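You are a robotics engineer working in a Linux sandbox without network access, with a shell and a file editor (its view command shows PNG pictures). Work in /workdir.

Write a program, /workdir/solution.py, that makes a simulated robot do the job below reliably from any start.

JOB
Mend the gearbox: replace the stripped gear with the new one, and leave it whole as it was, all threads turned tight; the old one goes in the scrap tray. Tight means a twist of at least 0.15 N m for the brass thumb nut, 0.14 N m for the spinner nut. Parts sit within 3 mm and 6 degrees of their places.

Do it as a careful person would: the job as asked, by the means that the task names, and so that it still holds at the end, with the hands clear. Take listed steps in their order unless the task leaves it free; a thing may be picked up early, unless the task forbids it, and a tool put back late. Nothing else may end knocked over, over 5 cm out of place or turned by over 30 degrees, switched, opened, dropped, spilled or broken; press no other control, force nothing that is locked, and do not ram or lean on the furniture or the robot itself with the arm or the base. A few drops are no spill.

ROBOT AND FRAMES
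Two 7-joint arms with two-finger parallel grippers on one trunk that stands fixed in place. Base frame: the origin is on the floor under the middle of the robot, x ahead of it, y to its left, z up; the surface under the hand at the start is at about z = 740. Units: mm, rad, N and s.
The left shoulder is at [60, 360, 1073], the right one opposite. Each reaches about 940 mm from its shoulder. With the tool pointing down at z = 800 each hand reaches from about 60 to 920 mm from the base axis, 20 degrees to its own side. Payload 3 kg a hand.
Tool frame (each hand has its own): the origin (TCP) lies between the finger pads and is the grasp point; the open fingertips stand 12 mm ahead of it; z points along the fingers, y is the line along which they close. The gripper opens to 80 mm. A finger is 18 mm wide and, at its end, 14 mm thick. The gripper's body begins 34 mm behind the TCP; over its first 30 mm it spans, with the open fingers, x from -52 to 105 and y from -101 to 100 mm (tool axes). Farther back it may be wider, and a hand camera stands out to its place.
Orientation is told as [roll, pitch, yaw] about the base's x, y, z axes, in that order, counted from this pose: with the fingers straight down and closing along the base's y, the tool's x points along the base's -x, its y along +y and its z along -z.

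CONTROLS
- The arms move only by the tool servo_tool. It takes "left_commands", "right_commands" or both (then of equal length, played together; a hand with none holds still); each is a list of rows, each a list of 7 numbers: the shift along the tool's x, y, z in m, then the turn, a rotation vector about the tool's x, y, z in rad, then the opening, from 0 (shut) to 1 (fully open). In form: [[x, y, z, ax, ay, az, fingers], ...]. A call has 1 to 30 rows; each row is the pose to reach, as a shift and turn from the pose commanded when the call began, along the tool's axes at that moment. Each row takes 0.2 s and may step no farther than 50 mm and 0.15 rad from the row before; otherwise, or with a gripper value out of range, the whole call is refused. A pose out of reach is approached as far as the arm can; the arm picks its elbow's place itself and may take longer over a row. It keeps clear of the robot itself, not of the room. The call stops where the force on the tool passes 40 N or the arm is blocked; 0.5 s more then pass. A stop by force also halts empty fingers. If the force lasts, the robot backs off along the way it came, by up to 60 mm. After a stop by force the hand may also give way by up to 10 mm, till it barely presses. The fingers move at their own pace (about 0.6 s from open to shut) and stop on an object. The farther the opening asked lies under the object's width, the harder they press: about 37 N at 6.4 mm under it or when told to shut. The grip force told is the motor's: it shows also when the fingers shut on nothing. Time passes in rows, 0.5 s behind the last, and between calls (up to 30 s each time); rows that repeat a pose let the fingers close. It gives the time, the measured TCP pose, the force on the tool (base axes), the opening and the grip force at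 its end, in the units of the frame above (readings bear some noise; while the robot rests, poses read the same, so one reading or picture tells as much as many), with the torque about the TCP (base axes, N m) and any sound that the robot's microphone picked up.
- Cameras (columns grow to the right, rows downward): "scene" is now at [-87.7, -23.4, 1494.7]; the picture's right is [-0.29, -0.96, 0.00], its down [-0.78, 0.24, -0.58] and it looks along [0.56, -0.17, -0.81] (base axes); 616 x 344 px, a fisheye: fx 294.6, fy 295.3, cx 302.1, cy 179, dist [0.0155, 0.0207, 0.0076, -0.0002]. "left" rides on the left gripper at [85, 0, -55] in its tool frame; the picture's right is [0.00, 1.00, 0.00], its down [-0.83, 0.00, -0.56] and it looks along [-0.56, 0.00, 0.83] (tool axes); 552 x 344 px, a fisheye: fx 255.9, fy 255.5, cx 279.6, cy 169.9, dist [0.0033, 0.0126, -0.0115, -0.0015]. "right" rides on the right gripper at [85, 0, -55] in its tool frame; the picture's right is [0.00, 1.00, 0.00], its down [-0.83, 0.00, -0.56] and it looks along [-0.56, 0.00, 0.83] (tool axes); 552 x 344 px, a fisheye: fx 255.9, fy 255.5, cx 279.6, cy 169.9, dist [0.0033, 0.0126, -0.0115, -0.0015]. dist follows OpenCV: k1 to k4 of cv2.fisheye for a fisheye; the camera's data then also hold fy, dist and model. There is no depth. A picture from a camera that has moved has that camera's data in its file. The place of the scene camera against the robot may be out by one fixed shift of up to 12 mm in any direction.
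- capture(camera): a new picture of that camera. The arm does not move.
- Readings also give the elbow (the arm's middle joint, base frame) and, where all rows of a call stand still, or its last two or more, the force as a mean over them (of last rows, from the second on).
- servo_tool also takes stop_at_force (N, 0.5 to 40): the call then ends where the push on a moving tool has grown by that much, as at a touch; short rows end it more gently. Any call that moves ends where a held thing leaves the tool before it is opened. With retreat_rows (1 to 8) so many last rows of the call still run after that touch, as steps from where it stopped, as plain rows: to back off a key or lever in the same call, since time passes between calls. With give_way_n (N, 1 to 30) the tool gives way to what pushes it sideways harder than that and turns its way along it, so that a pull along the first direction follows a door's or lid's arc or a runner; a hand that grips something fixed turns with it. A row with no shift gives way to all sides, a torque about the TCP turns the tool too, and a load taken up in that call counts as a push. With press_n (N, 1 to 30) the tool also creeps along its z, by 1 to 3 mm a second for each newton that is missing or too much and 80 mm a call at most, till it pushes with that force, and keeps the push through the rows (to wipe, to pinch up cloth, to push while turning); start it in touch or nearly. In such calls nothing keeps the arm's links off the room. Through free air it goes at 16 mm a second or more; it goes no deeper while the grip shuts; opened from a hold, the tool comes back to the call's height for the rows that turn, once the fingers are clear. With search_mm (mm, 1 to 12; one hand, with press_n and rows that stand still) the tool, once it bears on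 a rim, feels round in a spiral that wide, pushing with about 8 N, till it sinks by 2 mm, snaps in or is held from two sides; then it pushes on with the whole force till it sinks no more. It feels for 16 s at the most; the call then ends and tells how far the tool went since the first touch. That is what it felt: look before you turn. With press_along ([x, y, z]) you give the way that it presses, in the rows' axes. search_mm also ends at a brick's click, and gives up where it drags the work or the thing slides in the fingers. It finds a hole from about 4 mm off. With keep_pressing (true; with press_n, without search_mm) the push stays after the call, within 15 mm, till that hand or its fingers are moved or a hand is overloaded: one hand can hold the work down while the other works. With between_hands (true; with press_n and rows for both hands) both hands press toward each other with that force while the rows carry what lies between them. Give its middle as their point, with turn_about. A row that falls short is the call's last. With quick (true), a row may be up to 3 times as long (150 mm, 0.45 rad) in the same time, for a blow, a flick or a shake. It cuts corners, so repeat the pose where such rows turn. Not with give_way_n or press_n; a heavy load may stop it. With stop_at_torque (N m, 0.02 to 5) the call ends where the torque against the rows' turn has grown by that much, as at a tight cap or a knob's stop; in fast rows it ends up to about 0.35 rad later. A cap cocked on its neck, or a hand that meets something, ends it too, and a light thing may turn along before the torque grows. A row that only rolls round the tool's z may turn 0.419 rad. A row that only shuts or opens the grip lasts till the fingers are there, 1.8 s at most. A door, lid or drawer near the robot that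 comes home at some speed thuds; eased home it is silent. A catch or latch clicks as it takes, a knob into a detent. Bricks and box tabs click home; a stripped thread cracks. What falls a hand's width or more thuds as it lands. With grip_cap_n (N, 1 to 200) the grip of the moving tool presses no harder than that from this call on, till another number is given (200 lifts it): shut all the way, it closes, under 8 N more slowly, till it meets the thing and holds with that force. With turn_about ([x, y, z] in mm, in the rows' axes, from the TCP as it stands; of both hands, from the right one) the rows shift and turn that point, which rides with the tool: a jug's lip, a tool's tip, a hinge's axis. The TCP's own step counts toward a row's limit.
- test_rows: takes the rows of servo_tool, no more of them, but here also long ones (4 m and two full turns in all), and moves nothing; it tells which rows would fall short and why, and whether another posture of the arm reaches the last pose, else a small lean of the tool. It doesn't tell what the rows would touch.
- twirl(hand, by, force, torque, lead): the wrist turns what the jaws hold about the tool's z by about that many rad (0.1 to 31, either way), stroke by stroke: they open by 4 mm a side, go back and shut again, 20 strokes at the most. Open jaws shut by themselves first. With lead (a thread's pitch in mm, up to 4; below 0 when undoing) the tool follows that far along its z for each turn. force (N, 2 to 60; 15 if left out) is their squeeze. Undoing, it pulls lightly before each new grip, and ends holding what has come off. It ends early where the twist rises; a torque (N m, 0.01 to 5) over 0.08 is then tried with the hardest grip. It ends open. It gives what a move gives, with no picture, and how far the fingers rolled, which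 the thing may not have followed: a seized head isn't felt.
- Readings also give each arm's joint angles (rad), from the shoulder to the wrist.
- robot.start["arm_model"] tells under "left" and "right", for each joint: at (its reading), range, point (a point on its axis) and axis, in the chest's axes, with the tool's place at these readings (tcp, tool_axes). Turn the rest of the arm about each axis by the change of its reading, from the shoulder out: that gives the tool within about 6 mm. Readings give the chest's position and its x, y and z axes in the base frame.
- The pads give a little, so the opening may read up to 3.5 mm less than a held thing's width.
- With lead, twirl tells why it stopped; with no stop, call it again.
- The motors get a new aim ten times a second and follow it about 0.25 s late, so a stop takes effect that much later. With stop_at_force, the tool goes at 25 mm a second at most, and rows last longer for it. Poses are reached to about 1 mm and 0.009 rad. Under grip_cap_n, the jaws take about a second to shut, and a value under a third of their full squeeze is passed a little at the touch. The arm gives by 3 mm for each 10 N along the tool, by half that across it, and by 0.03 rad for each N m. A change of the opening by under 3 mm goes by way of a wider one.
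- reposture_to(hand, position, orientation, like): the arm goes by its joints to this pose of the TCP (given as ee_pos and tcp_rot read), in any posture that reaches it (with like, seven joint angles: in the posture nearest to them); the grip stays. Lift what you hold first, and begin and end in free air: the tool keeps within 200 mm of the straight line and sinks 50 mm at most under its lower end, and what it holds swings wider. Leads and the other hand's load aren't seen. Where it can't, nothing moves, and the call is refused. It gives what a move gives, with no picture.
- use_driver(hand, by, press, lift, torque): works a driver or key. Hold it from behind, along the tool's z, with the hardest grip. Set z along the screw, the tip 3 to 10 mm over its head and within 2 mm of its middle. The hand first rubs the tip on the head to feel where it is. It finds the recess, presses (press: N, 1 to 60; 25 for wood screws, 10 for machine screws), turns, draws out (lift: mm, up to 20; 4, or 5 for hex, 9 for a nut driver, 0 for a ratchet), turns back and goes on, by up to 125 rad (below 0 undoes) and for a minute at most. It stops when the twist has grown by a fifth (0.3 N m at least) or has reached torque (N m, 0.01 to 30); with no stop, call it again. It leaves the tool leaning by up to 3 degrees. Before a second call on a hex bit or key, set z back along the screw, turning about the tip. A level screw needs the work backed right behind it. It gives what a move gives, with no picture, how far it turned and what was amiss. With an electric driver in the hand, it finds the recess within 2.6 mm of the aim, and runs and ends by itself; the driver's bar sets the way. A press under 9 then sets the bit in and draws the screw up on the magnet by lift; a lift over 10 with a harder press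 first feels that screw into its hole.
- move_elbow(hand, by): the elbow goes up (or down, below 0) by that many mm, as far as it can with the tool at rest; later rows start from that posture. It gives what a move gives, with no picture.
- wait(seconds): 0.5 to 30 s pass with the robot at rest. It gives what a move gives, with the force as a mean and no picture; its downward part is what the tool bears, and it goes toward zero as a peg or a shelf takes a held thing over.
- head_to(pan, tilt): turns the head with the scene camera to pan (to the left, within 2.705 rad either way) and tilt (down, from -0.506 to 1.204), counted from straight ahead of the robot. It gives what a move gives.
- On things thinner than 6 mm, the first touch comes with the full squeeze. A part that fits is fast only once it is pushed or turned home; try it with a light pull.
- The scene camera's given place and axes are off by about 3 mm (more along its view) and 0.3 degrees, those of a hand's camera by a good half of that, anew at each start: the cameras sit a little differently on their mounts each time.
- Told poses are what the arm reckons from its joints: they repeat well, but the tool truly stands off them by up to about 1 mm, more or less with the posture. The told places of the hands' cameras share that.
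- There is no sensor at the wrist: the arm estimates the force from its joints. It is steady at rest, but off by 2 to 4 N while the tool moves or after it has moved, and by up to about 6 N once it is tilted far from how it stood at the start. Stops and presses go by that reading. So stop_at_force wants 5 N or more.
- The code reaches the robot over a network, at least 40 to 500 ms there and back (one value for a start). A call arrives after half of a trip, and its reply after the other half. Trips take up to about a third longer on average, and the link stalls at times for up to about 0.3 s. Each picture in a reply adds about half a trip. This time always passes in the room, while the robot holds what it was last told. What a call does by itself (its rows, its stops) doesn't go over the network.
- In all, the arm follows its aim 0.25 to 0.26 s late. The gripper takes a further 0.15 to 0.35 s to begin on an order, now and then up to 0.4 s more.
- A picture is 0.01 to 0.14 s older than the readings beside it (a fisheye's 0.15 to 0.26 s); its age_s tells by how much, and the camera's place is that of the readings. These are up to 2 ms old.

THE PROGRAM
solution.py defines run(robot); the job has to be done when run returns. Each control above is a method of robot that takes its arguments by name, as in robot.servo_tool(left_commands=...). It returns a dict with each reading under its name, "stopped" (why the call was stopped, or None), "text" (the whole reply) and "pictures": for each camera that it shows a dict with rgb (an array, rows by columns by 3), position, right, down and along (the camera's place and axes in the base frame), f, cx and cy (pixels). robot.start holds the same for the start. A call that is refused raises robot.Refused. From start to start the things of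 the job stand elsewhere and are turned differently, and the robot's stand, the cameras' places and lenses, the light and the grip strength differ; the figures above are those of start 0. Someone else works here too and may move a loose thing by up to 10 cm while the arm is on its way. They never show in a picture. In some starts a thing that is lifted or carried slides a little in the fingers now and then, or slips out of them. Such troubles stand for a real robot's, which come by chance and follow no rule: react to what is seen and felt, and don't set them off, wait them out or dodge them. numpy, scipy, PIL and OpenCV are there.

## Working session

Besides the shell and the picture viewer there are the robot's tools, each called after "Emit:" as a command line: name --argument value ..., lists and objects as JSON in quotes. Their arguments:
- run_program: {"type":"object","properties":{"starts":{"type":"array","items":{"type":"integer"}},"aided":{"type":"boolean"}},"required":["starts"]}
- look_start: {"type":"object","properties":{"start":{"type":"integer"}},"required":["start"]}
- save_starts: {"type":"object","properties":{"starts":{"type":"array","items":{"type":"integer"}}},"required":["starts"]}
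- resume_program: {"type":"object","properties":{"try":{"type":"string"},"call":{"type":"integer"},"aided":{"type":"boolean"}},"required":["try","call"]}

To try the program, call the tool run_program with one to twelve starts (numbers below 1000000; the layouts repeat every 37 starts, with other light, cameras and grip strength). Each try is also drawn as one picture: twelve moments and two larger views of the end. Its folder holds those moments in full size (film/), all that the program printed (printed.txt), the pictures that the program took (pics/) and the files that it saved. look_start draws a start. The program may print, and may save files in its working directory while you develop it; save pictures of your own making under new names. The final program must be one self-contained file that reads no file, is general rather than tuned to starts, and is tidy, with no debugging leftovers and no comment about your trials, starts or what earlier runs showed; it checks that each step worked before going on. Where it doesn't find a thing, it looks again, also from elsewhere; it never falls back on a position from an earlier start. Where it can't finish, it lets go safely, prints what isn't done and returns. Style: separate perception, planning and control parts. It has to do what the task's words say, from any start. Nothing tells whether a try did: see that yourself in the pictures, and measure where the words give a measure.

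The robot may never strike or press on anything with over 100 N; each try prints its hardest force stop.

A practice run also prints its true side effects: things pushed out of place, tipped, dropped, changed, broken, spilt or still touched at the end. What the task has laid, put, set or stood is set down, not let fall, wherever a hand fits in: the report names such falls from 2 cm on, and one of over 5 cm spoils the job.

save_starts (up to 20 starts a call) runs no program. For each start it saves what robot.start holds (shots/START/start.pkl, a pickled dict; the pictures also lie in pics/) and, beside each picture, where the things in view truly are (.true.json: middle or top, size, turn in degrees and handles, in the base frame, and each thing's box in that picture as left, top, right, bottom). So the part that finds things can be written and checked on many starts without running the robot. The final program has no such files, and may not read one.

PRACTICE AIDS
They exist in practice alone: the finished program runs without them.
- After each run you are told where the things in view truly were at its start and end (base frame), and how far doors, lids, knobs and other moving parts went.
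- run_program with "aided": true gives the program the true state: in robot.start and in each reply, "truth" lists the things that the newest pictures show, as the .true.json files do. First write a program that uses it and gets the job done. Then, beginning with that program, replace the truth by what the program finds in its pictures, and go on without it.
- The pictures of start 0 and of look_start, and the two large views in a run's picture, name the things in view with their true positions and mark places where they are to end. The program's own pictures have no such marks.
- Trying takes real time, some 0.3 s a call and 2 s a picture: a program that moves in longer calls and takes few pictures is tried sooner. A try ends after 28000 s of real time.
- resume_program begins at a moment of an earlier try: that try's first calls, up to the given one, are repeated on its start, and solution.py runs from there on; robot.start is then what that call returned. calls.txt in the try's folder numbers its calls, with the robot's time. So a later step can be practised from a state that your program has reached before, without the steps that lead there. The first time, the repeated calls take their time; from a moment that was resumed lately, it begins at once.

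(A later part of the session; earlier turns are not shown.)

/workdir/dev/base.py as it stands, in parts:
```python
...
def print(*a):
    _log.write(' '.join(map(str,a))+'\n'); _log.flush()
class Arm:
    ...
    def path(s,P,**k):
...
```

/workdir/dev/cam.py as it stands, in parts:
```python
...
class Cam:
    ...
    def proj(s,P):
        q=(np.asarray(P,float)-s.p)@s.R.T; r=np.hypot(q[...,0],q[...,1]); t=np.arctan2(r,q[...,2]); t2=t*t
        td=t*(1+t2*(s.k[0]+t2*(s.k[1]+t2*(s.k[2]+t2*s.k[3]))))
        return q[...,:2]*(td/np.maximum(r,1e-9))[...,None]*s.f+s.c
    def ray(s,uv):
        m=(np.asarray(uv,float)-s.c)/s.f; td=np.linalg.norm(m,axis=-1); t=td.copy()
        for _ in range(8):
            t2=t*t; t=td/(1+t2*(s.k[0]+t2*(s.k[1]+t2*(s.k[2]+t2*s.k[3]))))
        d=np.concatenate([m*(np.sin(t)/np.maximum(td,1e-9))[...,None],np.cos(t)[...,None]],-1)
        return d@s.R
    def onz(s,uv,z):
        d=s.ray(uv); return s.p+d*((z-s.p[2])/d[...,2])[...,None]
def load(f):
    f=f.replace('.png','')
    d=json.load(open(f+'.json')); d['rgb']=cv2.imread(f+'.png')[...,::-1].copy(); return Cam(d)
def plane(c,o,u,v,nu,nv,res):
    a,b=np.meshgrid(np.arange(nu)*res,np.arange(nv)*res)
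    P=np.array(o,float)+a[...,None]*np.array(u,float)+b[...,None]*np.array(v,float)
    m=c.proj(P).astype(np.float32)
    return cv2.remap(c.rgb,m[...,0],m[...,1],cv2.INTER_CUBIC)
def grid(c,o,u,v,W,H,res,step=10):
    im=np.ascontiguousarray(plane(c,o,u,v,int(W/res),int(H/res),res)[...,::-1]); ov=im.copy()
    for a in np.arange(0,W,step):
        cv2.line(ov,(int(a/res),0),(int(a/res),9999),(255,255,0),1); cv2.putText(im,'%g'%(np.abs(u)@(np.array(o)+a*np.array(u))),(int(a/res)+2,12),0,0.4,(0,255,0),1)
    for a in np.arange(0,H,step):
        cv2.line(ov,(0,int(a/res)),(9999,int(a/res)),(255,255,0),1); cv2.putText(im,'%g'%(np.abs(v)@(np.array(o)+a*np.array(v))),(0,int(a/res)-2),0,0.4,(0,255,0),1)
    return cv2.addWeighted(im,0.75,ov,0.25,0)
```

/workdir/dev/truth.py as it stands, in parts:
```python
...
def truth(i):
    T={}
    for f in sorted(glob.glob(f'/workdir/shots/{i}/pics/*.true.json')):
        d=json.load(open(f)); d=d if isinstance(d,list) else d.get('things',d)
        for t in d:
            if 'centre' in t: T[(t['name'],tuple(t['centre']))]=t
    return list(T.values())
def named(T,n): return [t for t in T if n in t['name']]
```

View /workdir/v/a.png

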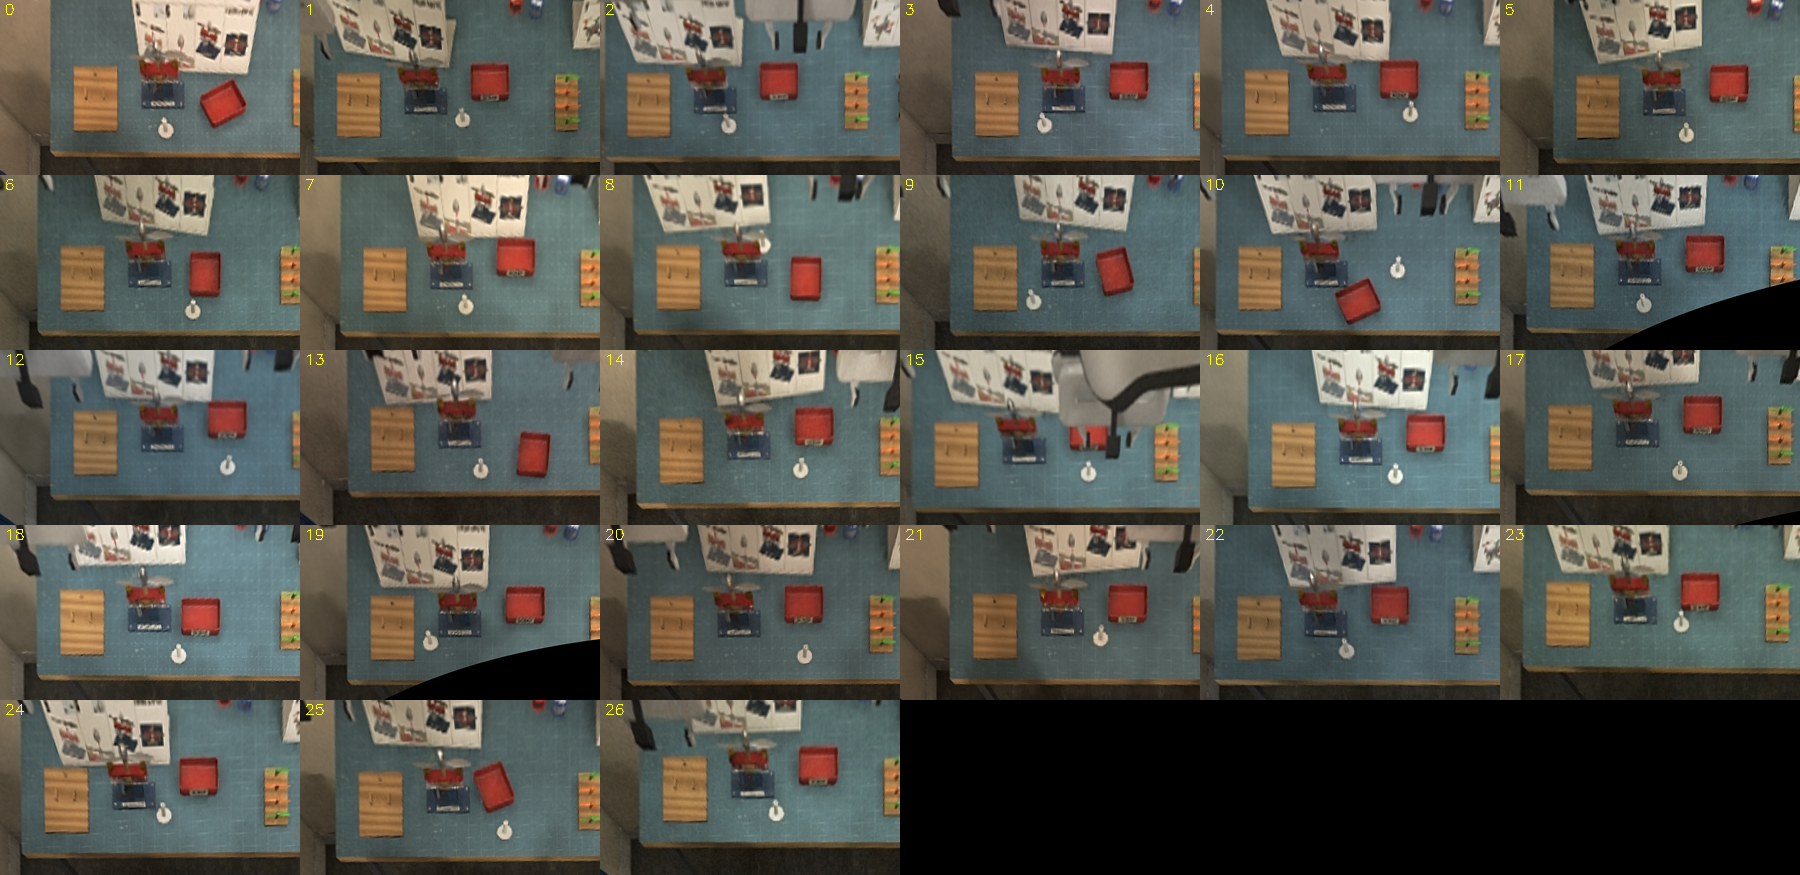

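View /workdir/v/b.png

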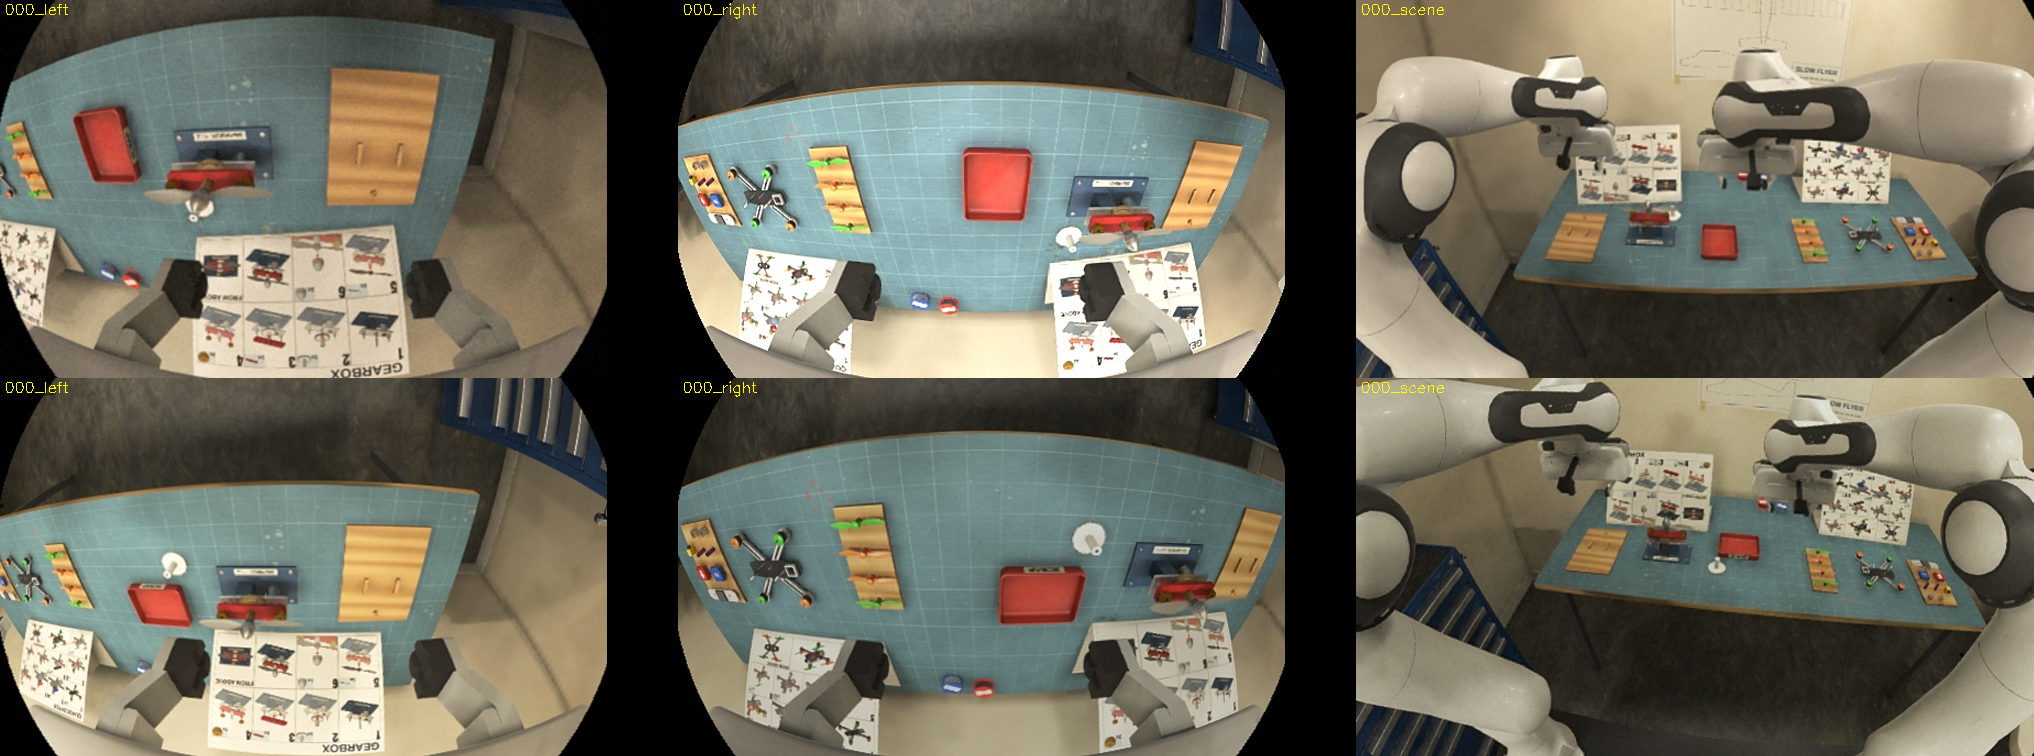

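```bash
cd /workdir; cat > /tmp/col.py <<'E'
import sys; sys.path.insert(0,'/workdir/dev')
from cam import *; from truth import *
np.set_printoptions(precision=2,suppress=True,linewidth=200)
from collections import defaultdict
S=defaultdict(list)
def samp(c,P):
    u=c.proj(np.array(P,float)); u=np.round(u).astype(int)
    if not(20<u[0]<530 and 3<u[1]<228): return None
    p=np.median(c.rgb[u[1]-1:u[1]+2,u[0]-1:u[0]+2].reshape(-1,3),0)+4.; return np.array([np.log(p[0]/p[1]),np.log(p[2]/p[1]),np.log(p.max())])
for i in range(27):
    T=truth(i); g=np.array(named(T,'guard')[0]['centre'],float); n=np.array(named(T,'new gear')[0]['centre'],float)
    for h in('left','right'):
        c=load(f'shots/{i}/pics/000_{h}.png')
        im=plane(c,[580,-200,740],[1,0,0],[0,1,0],30,70,10).reshape(-1,3)+4.; im=im[im.max(1)>30]; mat=np.median(np.c_[np.log(im[:,0]/im[:,1]),np.log(im[:,2]/im[:,1]),np.log(im.max(1))],0); S['MAT'].append(mat)
        for k,P in dict(wood=[g[0]-70,g[1]+265,749],wood2=[g[0]-100,g[1]+220,749],guard=[g[0]-10,g[1]+30,830],gear=[n[0]-18,n[1],748],base=[g[0]-22,g[1]+55,746],**({'tray':[*named(T,'scrap')[0]['centre'][:2],744]} if named(T,'scrap') else {})).items():
            v=samp(c,P)
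            if v is not None: S[k].append(v); S[k+'-mat'].append(v-mat)
for k,v in S.items(): v=np.array(v); print('%-10s'%k,len(v),np.percentile(v,5,0),np.median(v,0),np.percentile(v,95,0))
E
python3 /tmp/col.py
python3 - <<'E'
import sys,glob; sys.path.insert(0,'/workdir/dev')
import os; os.chdir('/workdir')
from cam import *
# chroma planes of close views
rows=[]
for s,fs in ((0,(29,34,38,47)),(1,(29,34,38,47)),(3,(29,34,38,47)),(5,(29,34,38,47))):
    F=[f for f in sorted(glob.glob(f'runs/013_start{s}/pics/*.png')) if '/000' not in f]
    import json
    M=[json.loads(l) for l in open(f'runs/013_start{s}/meta.jsonl')]
    idx=[k for k,m in enumerate(M) if m['by'][1]=='take' and m['left_gripper_force' if 0 else 'left_gripper_width']>30 and m['left_ee_pos'][2]>800][1:3]
    r=[]
    for k in idx:
        im=cv2.imread(F[k])[:290]; p=cv2.GaussianBlur(im,(0,0),0.8).astype(float)+4
        w=np.log(p[...,2]/p[...,0]); r+= [im,cv2.applyColorMap(np.clip((w+0.6)/3*255,0,255).astype(np.uint8),cv2.COLORMAP_TURBO)]
    rows.append(np.hstack(r))
cv2.imwrite('v/a.png',cv2.resize(np.vstack(rows),None,fx=.85,fy=.85))
E
```

```text
MAT        54 [-0.23 -0.05  4.61] [-0.18 -0.    4.86] [-0.11  0.06  5.12]
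wood       50 [ 0.21 -0.51  5.01] [ 0.28 -0.46  5.24] [ 0.34 -0.38  5.52]
wood-mat   50 [ 0.37 -0.5   0.27] [ 0.45 -0.45  0.37] [ 0.48 -0.42  0.48]
wood2      51 [ 0.24 -0.54  4.88] [ 0.33 -0.49  5.13] [ 0.37 -0.41  5.4 ]
wood2-mat  51 [ 0.43 -0.54  0.15] [ 0.49 -0.49  0.26] [ 0.52 -0.42  0.35]
guard      51 [ 0.87 -0.25  4.55] [ 1.05 -0.18  4.84] [ 1.17 -0.09  5.25]
guard-mat  51 [ 1.07 -0.24 -0.22] [ 1.22 -0.17  0.03] [ 1.32 -0.13  0.21]
gear       54 [-0.01 -0.12  5.16] [ 0.03 -0.07  5.47] [0.08 0.   5.56]
gear-mat   54 [ 0.14 -0.12  0.38] [ 0.2  -0.07  0.59] [ 0.23 -0.01  0.71]
base       54 [-0.25  0.12  4.15] [-0.2   0.16  4.41] [-0.11  0.23  4.73]
base-mat   54 [-0.08  0.13 -0.55] [-0.02  0.16 -0.42] [ 0.02  0.2  -0.28]
tray       32 [ 0.88 -0.24  5.06] [ 0.95 -0.19  5.25] [ 1.02 -0.11  5.48]
tray-mat   32 [ 1.05 -0.22  0.35] [ 1.12 -0.19  0.46] [ 1.17 -0.16  0.56]
```

View /workdir/v/a.png

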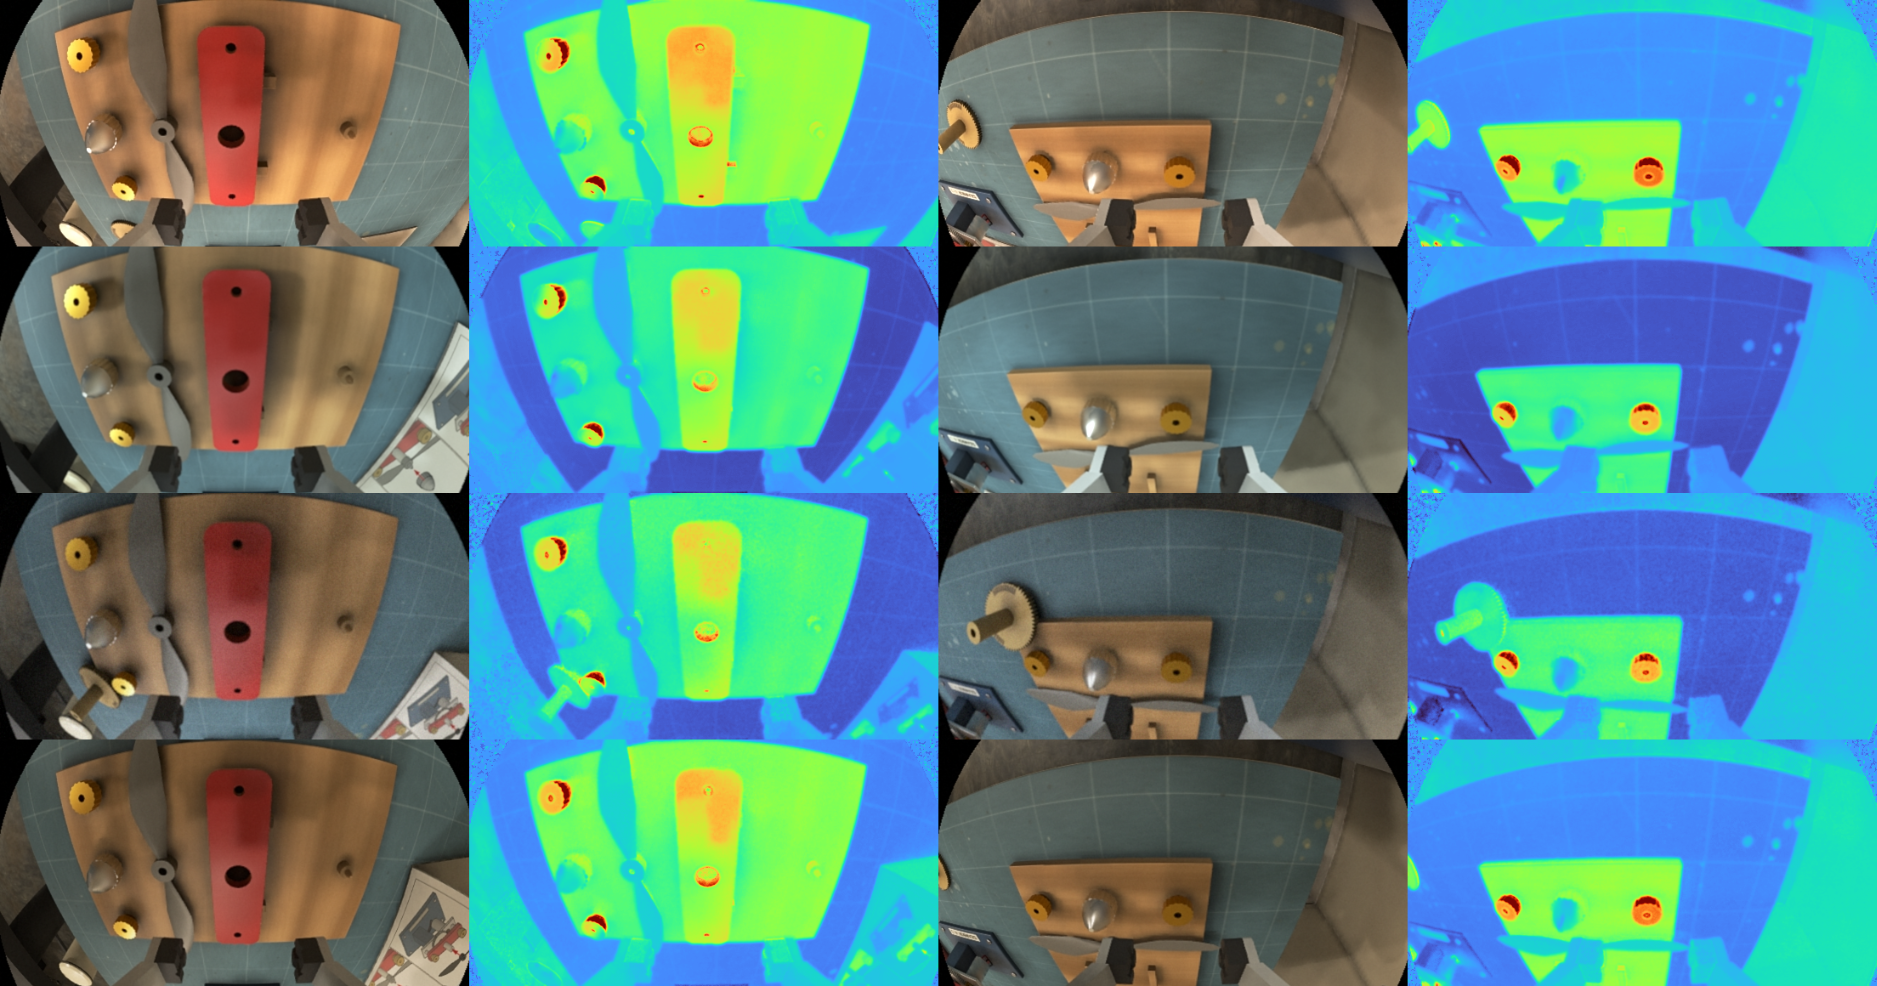

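```bash
cd /workdir; for s in 0 1 3 5; do grep -E " sink| twirl" runs/013_start$s/log.txt | grep -v '#' | sed -E "s/.*\(\[[0-9.]+, [0-9.]+, ([0-9]+)\.0\], (-?[0-9]+).*/\1:\2/; s/.*'centre': \[[0-9.]+, [0-9.]+, ([0-9]+).*'yaw': (-?[0-9]+).*/T \1:\2 |/" | tr '\n' ' '; echo; grep "^ *[0-9.]* #\(19\|21\|23\|25\|27\|29\|31\|33\|35\) " runs/013_start$s/log.txt | python3 -c "
import sys,re
for l in sys.stdin:
    z=float(re.search(r'l \[ *\S+ +\S+ +([\d.]+)',l)[1]); m=re.search(r'spinner +\[([^\]]*)\] y(\S+)',l); print(round(z+float(m[1].split()[2])),m[2],end='; ')
print()"; grep -o " g[0-9]* " runs/013_start$s/log.txt | sort | uniq -c | sort -rn | head -2 | tr '\n' ' '; echo; done
python3 - <<'E'
import sys; sys.path.insert(0,'/workdir/dev')
from cam import *
a=load('shots/8/pics/000_scene.png'); b=load('shots/8/pics/000_left.png')
im=np.hstack([cv2.resize(a.rgb[90:210,180:320,::-1],None,fx=6,fy=6,interpolation=cv2.INTER_CUBIC), cv2.resize(b.rgb[200:344,160:400,::-1],None,fx=5,fy=5,interpolation=cv2.INTER_CUBIC)])
cv2.imwrite('v/a.png',im)
E
```

```text
841:-80 840:22 839:124 839:-134 838:-32 838:69 837:171 837:42 T 837:42 | 841:-80 840:25 839:127 839:-131 838:-29 838:73 837:176 837:42 T 837:41 | 885:5 884:107 884:-150 883:-48 882:55 881:155 881:-102 880:159 880:159 T 881:161 | 
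881 168; 882 66; 883 -37; 883 -139; 884 119; 885 18; 886 -84; 886 172; 890 70; 
    190  g37       82  g0  
841:-85 840:17 839:119 839:-139 838:-38 838:64 837:167 837:40 837:36 T 837:36 | 841:-84 840:18 839:121 839:-138 838:-37 838:67 837:168 837:39 837:38 T 837:38 | 885:3 884:105 884:-153 883:-48 882:53 881:156 881:-103 880:158 880:158 T 881:164 | 
881 168; 882 65; 883 -37; 883 -139; 884 120; 885 19; 886 -85; 886 173; 890 71; 
    208  g30       82  g0  
841:-73 840:29 839:131 839:-128 838:-25 838:77 837:179 837:50 837:47 T 837:47 | 841:-84 840:19 839:120 839:-138 838:-33 838:69 837:172 837:36 837:35 T 837:35 | 885:6 884:108 884:-149 883:-47 882:55 881:157 881:-101 880:161 880:161 T 881:161 | 
881 168; 882 67; 883 -36; 883 -139; 884 119; 885 17; 886 -85; 886 173; 889 71; 
    195  g30       82  g0  
841:-72 840:30 839:131 839:-127 838:-24 838:77 837:-180 837:43 837:42 T 837:42 | 841:-80 840:22 839:124 839:-134 838:-32 838:70 837:173 837:36 837:34 T 837:34 | 885:14 884:116 884:-144 883:-42 882:61 881:163 881:-95 880:168 880:168 T 881:171 | 
881 168; 882 66; 883 -37; 883 -139; 884 119; 885 17; 886 -85; 886 173; 890 70; 
    198  g39       82  g0  
```

View /workdir/v/a.png

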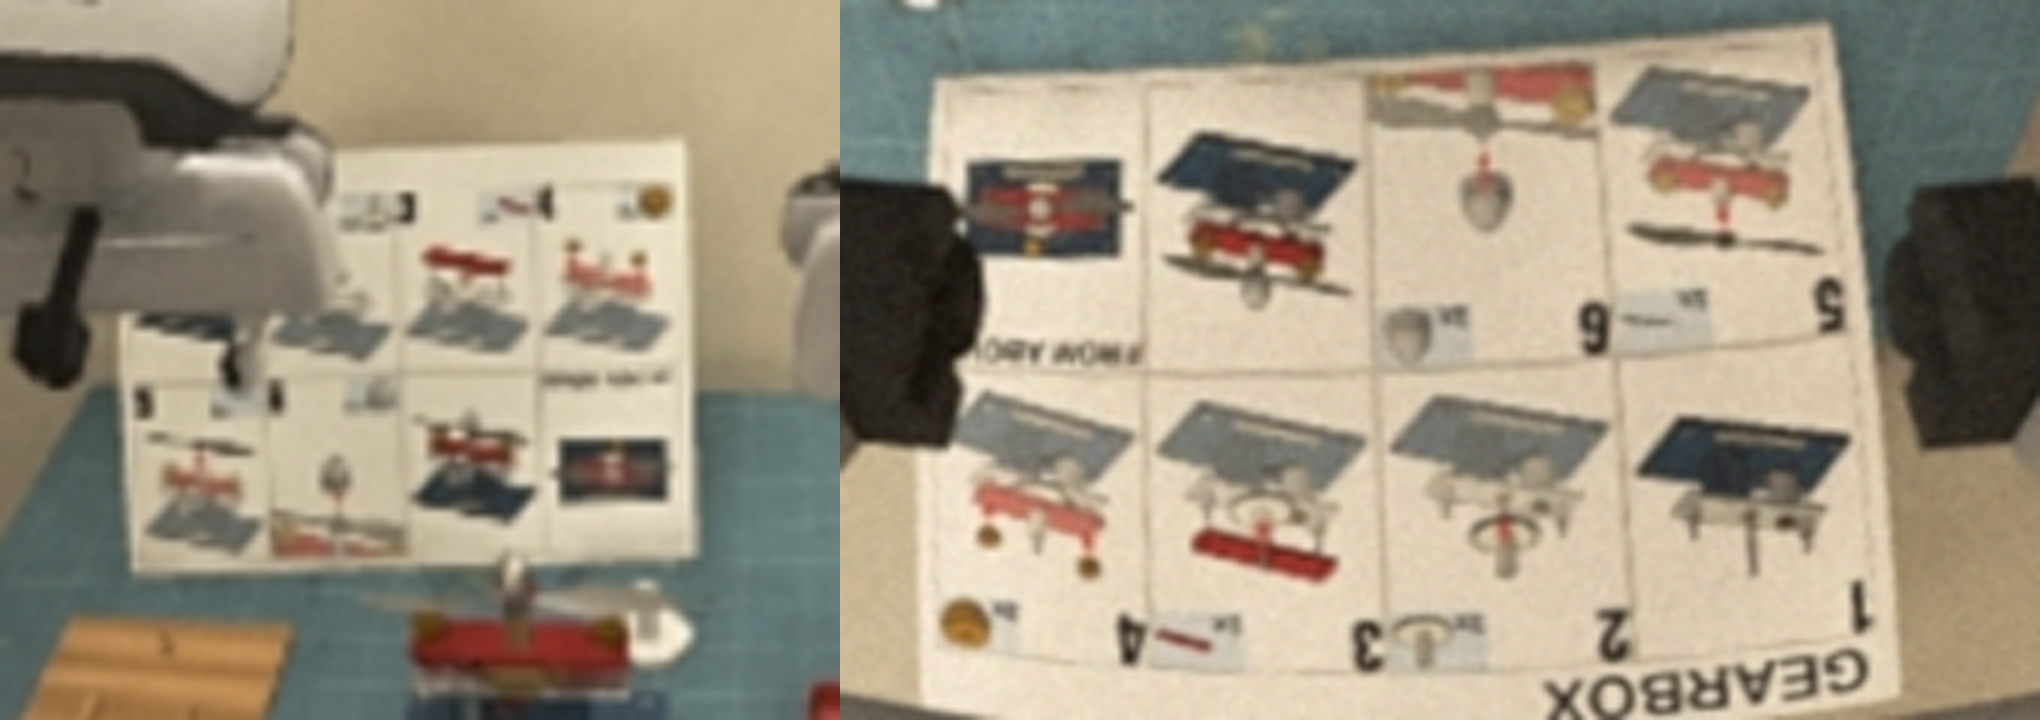

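```bash
cd /workdir; python3 - <<'E'
import sys; sys.path.insert(0,'/workdir/dev')
from cam import *
np.set_printoptions(precision=1,suppress=True)
a=load('shots/8/pics/000_scene.png'); b=load('shots/8/pics/000_left.png')
A=lambda x,y:[180+x/6-.42,90+y/6-.42]; B=lambda x,y:[160+(x-840)/5-.4,200+y/5-.4]
p=a.onz(A(133,577),740); q=a.onz(A(697,555),740); print(p,q,b.onz(B(938,78),740),b.onz(B(1828,22),740))
p=b.onz(B(1828,22),740); q=b.onz(B(938,78),740); u=(q-p)/np.linalg.norm(q-p); n=np.array([-u[1],u[0],0]); print(u,n,np.linalg.norm(q-p))
for c,uv,o in((a,A(684,137),q),(b,B(1898,695),p)):
    d=c.ray(uv); 
    for z in (960,990,1006,1020): 
        P=c.onz(uv,z); print(z,(P-o)@u,(P-o)@n)
E
ls runs/013_start0/film; python3 - <<'E'
import pickle,numpy as np
s=pickle.load(open('/workdir/shots/8/start.pkl','rb')); print(list(s.keys())); print({k:v for k,v in s['pictures']['left'].items() if k!='rgb'}); print(s['arm_model']['left'])
import glob
for f in sorted(glob.glob('/workdir/shots/*/start.pkl'),key=lambda f:int(f.split('/')[-2])):
    s=pickle.load(open(f,'rb')); print(f.split('/')[-2],np.round(s['left_ee_pos']),np.round(s['right_ee_pos']),np.round(s['left_tcp_rot'],1),end=' | ')
E
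```

```text
[919.  491.2 740. ] [962.8  70.4 740. ] [950.6  51.3 740. ] [910.6 472.2 740. ]
[ 0.1 -1.   0. ] [1.  0.1 0. ] 422.7894951344193
960 -15.724321940575324 265.9551120318353
990 -17.48273804405387 197.4631185968147
1006 -18.420559965909103 160.9340554314703
1020 -19.24115414753243 128.97112516179405
960 -36.804949792711156 299.1877750097615
990 -10.3894931462297 195.60089911547695
1006 3.698750398560458 140.35456530519187
1020 16.02596350025188 92.01402322119247
00_0s.png
01_25s.png
02_72s.png
03_99s.png
04_124s.png
05_182s.png
06_229s.png
07_323s.png
08_402s.png
09_501s.png
10_695s.png
11_769s.png
['stopped', 'text', 'time', 'left_ee_pos', 'left_tcp_rot', 'left_wrist_force', 'left_ft_torque', 'left_gripper_width', 'left_gripper_force', 'left_joint angles', 'left_elbow', 'right_ee_pos', 'right_tcp_rot', 'right_wrist_force', 'right_ft_torque', 'right_gripper_width', 'right_gripper_force', 'right_joint angles', 'right_elbow', 'chest position', 'chest axes', 'head pan, tilt', 'pictures', 'arm_model']
{'position': array([ 530.8,  295.4, 1161. ]), 'right': array([-9.e-04,  1.e+00, -6.e-04]), 'down': array([0.8272, 0.0011, 0.562 ]), 'along': array([ 0.562 , -0.    , -0.8272]), 'f': 255.9, 'cx': 279.6, 'cy': 169.9, 'fy': 255.5, 'dist': array([ 0.0033,  0.0126, -0.0115, -0.0015]), 'model': 'fisheye', 'age_s': 0.165}
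{'at': [0.04224, 0.01134, 0.07383, 1.9628, 0.00087, 1.16693, 0.11624], 'range': [[-2.86234, 2.86234], [-1.72788, 1.72788], [-2.86234, 2.86234], [0.10472, 3.03687], [-2.86234, 2.86234], [-0.57596, 3.12414], [-3.64774, 2.07694]], 'point': [[60.0, 360.0, 0.0], [60.0, 360.0, 0.0], [63.6, 359.8, 316.0], [145.5, 350.3, 315.0], [528.5, 305.6, 240.2], [528.5, 305.6, 240.2], [615.9, 295.2, 133.2]], 'axis': [[0.0, 0.0, -1.0], [0.0423, 0.9991, 0.0], [-0.0114, 0.0005, -0.9999], [0.1158, 0.9933, -0.0008], [-0.9135, 0.1069, 0.3925], [0.1155, 0.9933, -0.0016], [-0.0002, 0.0016, 1.0]], 'slides': [False, False, False, False, False, False, False], 'tcp': [616.0, 295.1, 33.2], 'tool_axes': [[-1.0, -0.0005, -0.0002], [-0.0005, 1.0, -0.0016], [0.0002, -0.0016, -1.0]]}
0 [ 608.  286. 1079.] [ 597. -167. 1160.] [ 0.  0. -0.] | 1 [ 503.  418. 1074.] [ 685. -142. 1083.] [0. 0. 0.] | 2 [ 566.  403. 1079.] [ 485.  -10. 1104.] [0. 0. 0.] | 3 [ 539.  238. 1128.] [ 621. -261. 1112.] [0. 0. 0.] | 4 [ 540.  277. 1158.] [ 613. -234. 1109.] [0. 0. 0.] | 5 [ 562.  203. 1124.] [ 652. -182. 1164.] [0. 0. 0.] | 6 [ 494.  317. 1147.] [ 598. -248. 1157.] [0. 0. 0.] | 7 [ 600.  273. 1119.] [ 570. -171. 1098.] [0. 0. 0.] | 8 [ 616.  295. 1106.] [ 508. -109. 1132.] [-0.  0.  0.] | 9 [ 513.  341. 1124.] [ 606. -230. 1088.] [0. 0. 0.] | 10 [ 442.  387. 1166.] [ 482.  -57. 1119.] [0. 0. 0.] | 11 [ 482.  371. 1110.] [ 647. -129. 1133.] [0. 0. 0.] | 12 [ 504.  272. 1109.] [ 564. -184. 1115.] [0. 0. 0.] | 13 [ 511.  186. 1138.] [ 525. -229. 1083.] [0. 0. 0.] | 14 [ 472.  299. 1178.] [ 497. -197. 1078.] [0. 0. 0.] | 15 [ 528.  421. 1109.] [ 409.  -43. 1086.] [0. 0. 0.] | 16 [ 586.  304. 1154.] [ 480. -180. 1125.] [-0.  0. -0.] | 17 [ 504.  269. 1172.] [ 565. -177. 1081.] [ 0.  0. -0.] | 18 [ 511.  310. 1091.] [ 552. -192.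 1108.] [ 0.  0. -0.] | 19 [ 509.  264. 1179.] [ 671. -197. 1084.] [ 0.  0. -0.] | 20 [ 492.  300. 1119.] [ 649. -121. 1072.] [-0.  0.  0.] | 21 [ 611.  265. 1074.] [ 507. -174. 1091.] [0. 0. 0.] | 22 [ 524.  441. 1125.] [ 651. -107. 1086.] [0. 0. 0.] | 23 [ 511.  308. 1160.] [ 614. -154. 1085.] [ 0.  0. -0.] | 24 [ 439.  317. 1180.] [ 521. -151. 1152.] [0. 0. 0.] | 25 [ 546.  333. 1116.] [ 626. -152. 1166.] [0. 0. 0.] | 26 [ 497.  268. 1093.] [ 508. -201. 1144.] [ 0.  0. -0.] | 
```

```bash
cd /workdir; python3 - <<'E'
import sys,json,glob; sys.path.insert(0,'/workdir/dev')
from cam import *
from scipy.spatial.transform import Rotation as Rot
np.set_printoptions(precision=2,suppress=True)
R0=np.diag([-1.,1,-1])
F=[f for f in sorted(glob.glob('runs/013_start0/pics/*.png')) if '/000' not in f]; M=[json.loads(l) for l in open('runs/013_start0/meta.jsonl')]
D=[]
for f,m in zip(F,M):
    c=load(f); h=m['camera']; R=Rot.from_euler('xyz',m[h+'_tcp_rot']).as_matrix()@R0; D.append(R.T@(c.p-m[h+'_ee_pos']))
print(np.mean(D,0),np.std(D,0))
c=load('runs/013_start0/pics/336_left.png')
a=grid(c,[660,255,754],[0,1,0],[1,0,0],220,60,0.18)
b=grid(c,[720,315,757],[0,1,0],[1,0,0],220,50,0.18)
c=load('runs/013_start0/pics/232_left.png')
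d=grid(c,[715,285,765],[0,1,0],[1,0,0],220,60,0.18)
cv2.imwrite('v/a.png',np.vstack([a,b,d]))
E
python3 /tmp/pad.py 2>&1 | head -5
```

```text
[ 85.08   0.24 -54.76] [0.38 0.28 0.34]
[ 10.63   10.395  -3.888   9.    -10.841] 0.23582389062246445 [ 1.673  0.024 -0.866] [1.327 0.961 1.614]
[ 10.601  10.4    -3.923   9.    -10.779] 0.15026259790605379 [ 1.651  0.035 -0.853] [1.279 0.963 1.643]
[ 10.306  10.212  -4.027   9.    -10.666] 0.14911227470599486 [ 1.197  0.033 -0.654] [1.26  0.957 1.625]
[  9.472   9.659  -4.347   9.    -10.344] 0.14757423229031316 [-0.083  0.032 -0.118] [1.239 0.942 1.597]
[-0.032  0.032  0.017  0.021  0.011 -0.006 -0.04  -0.001]
```

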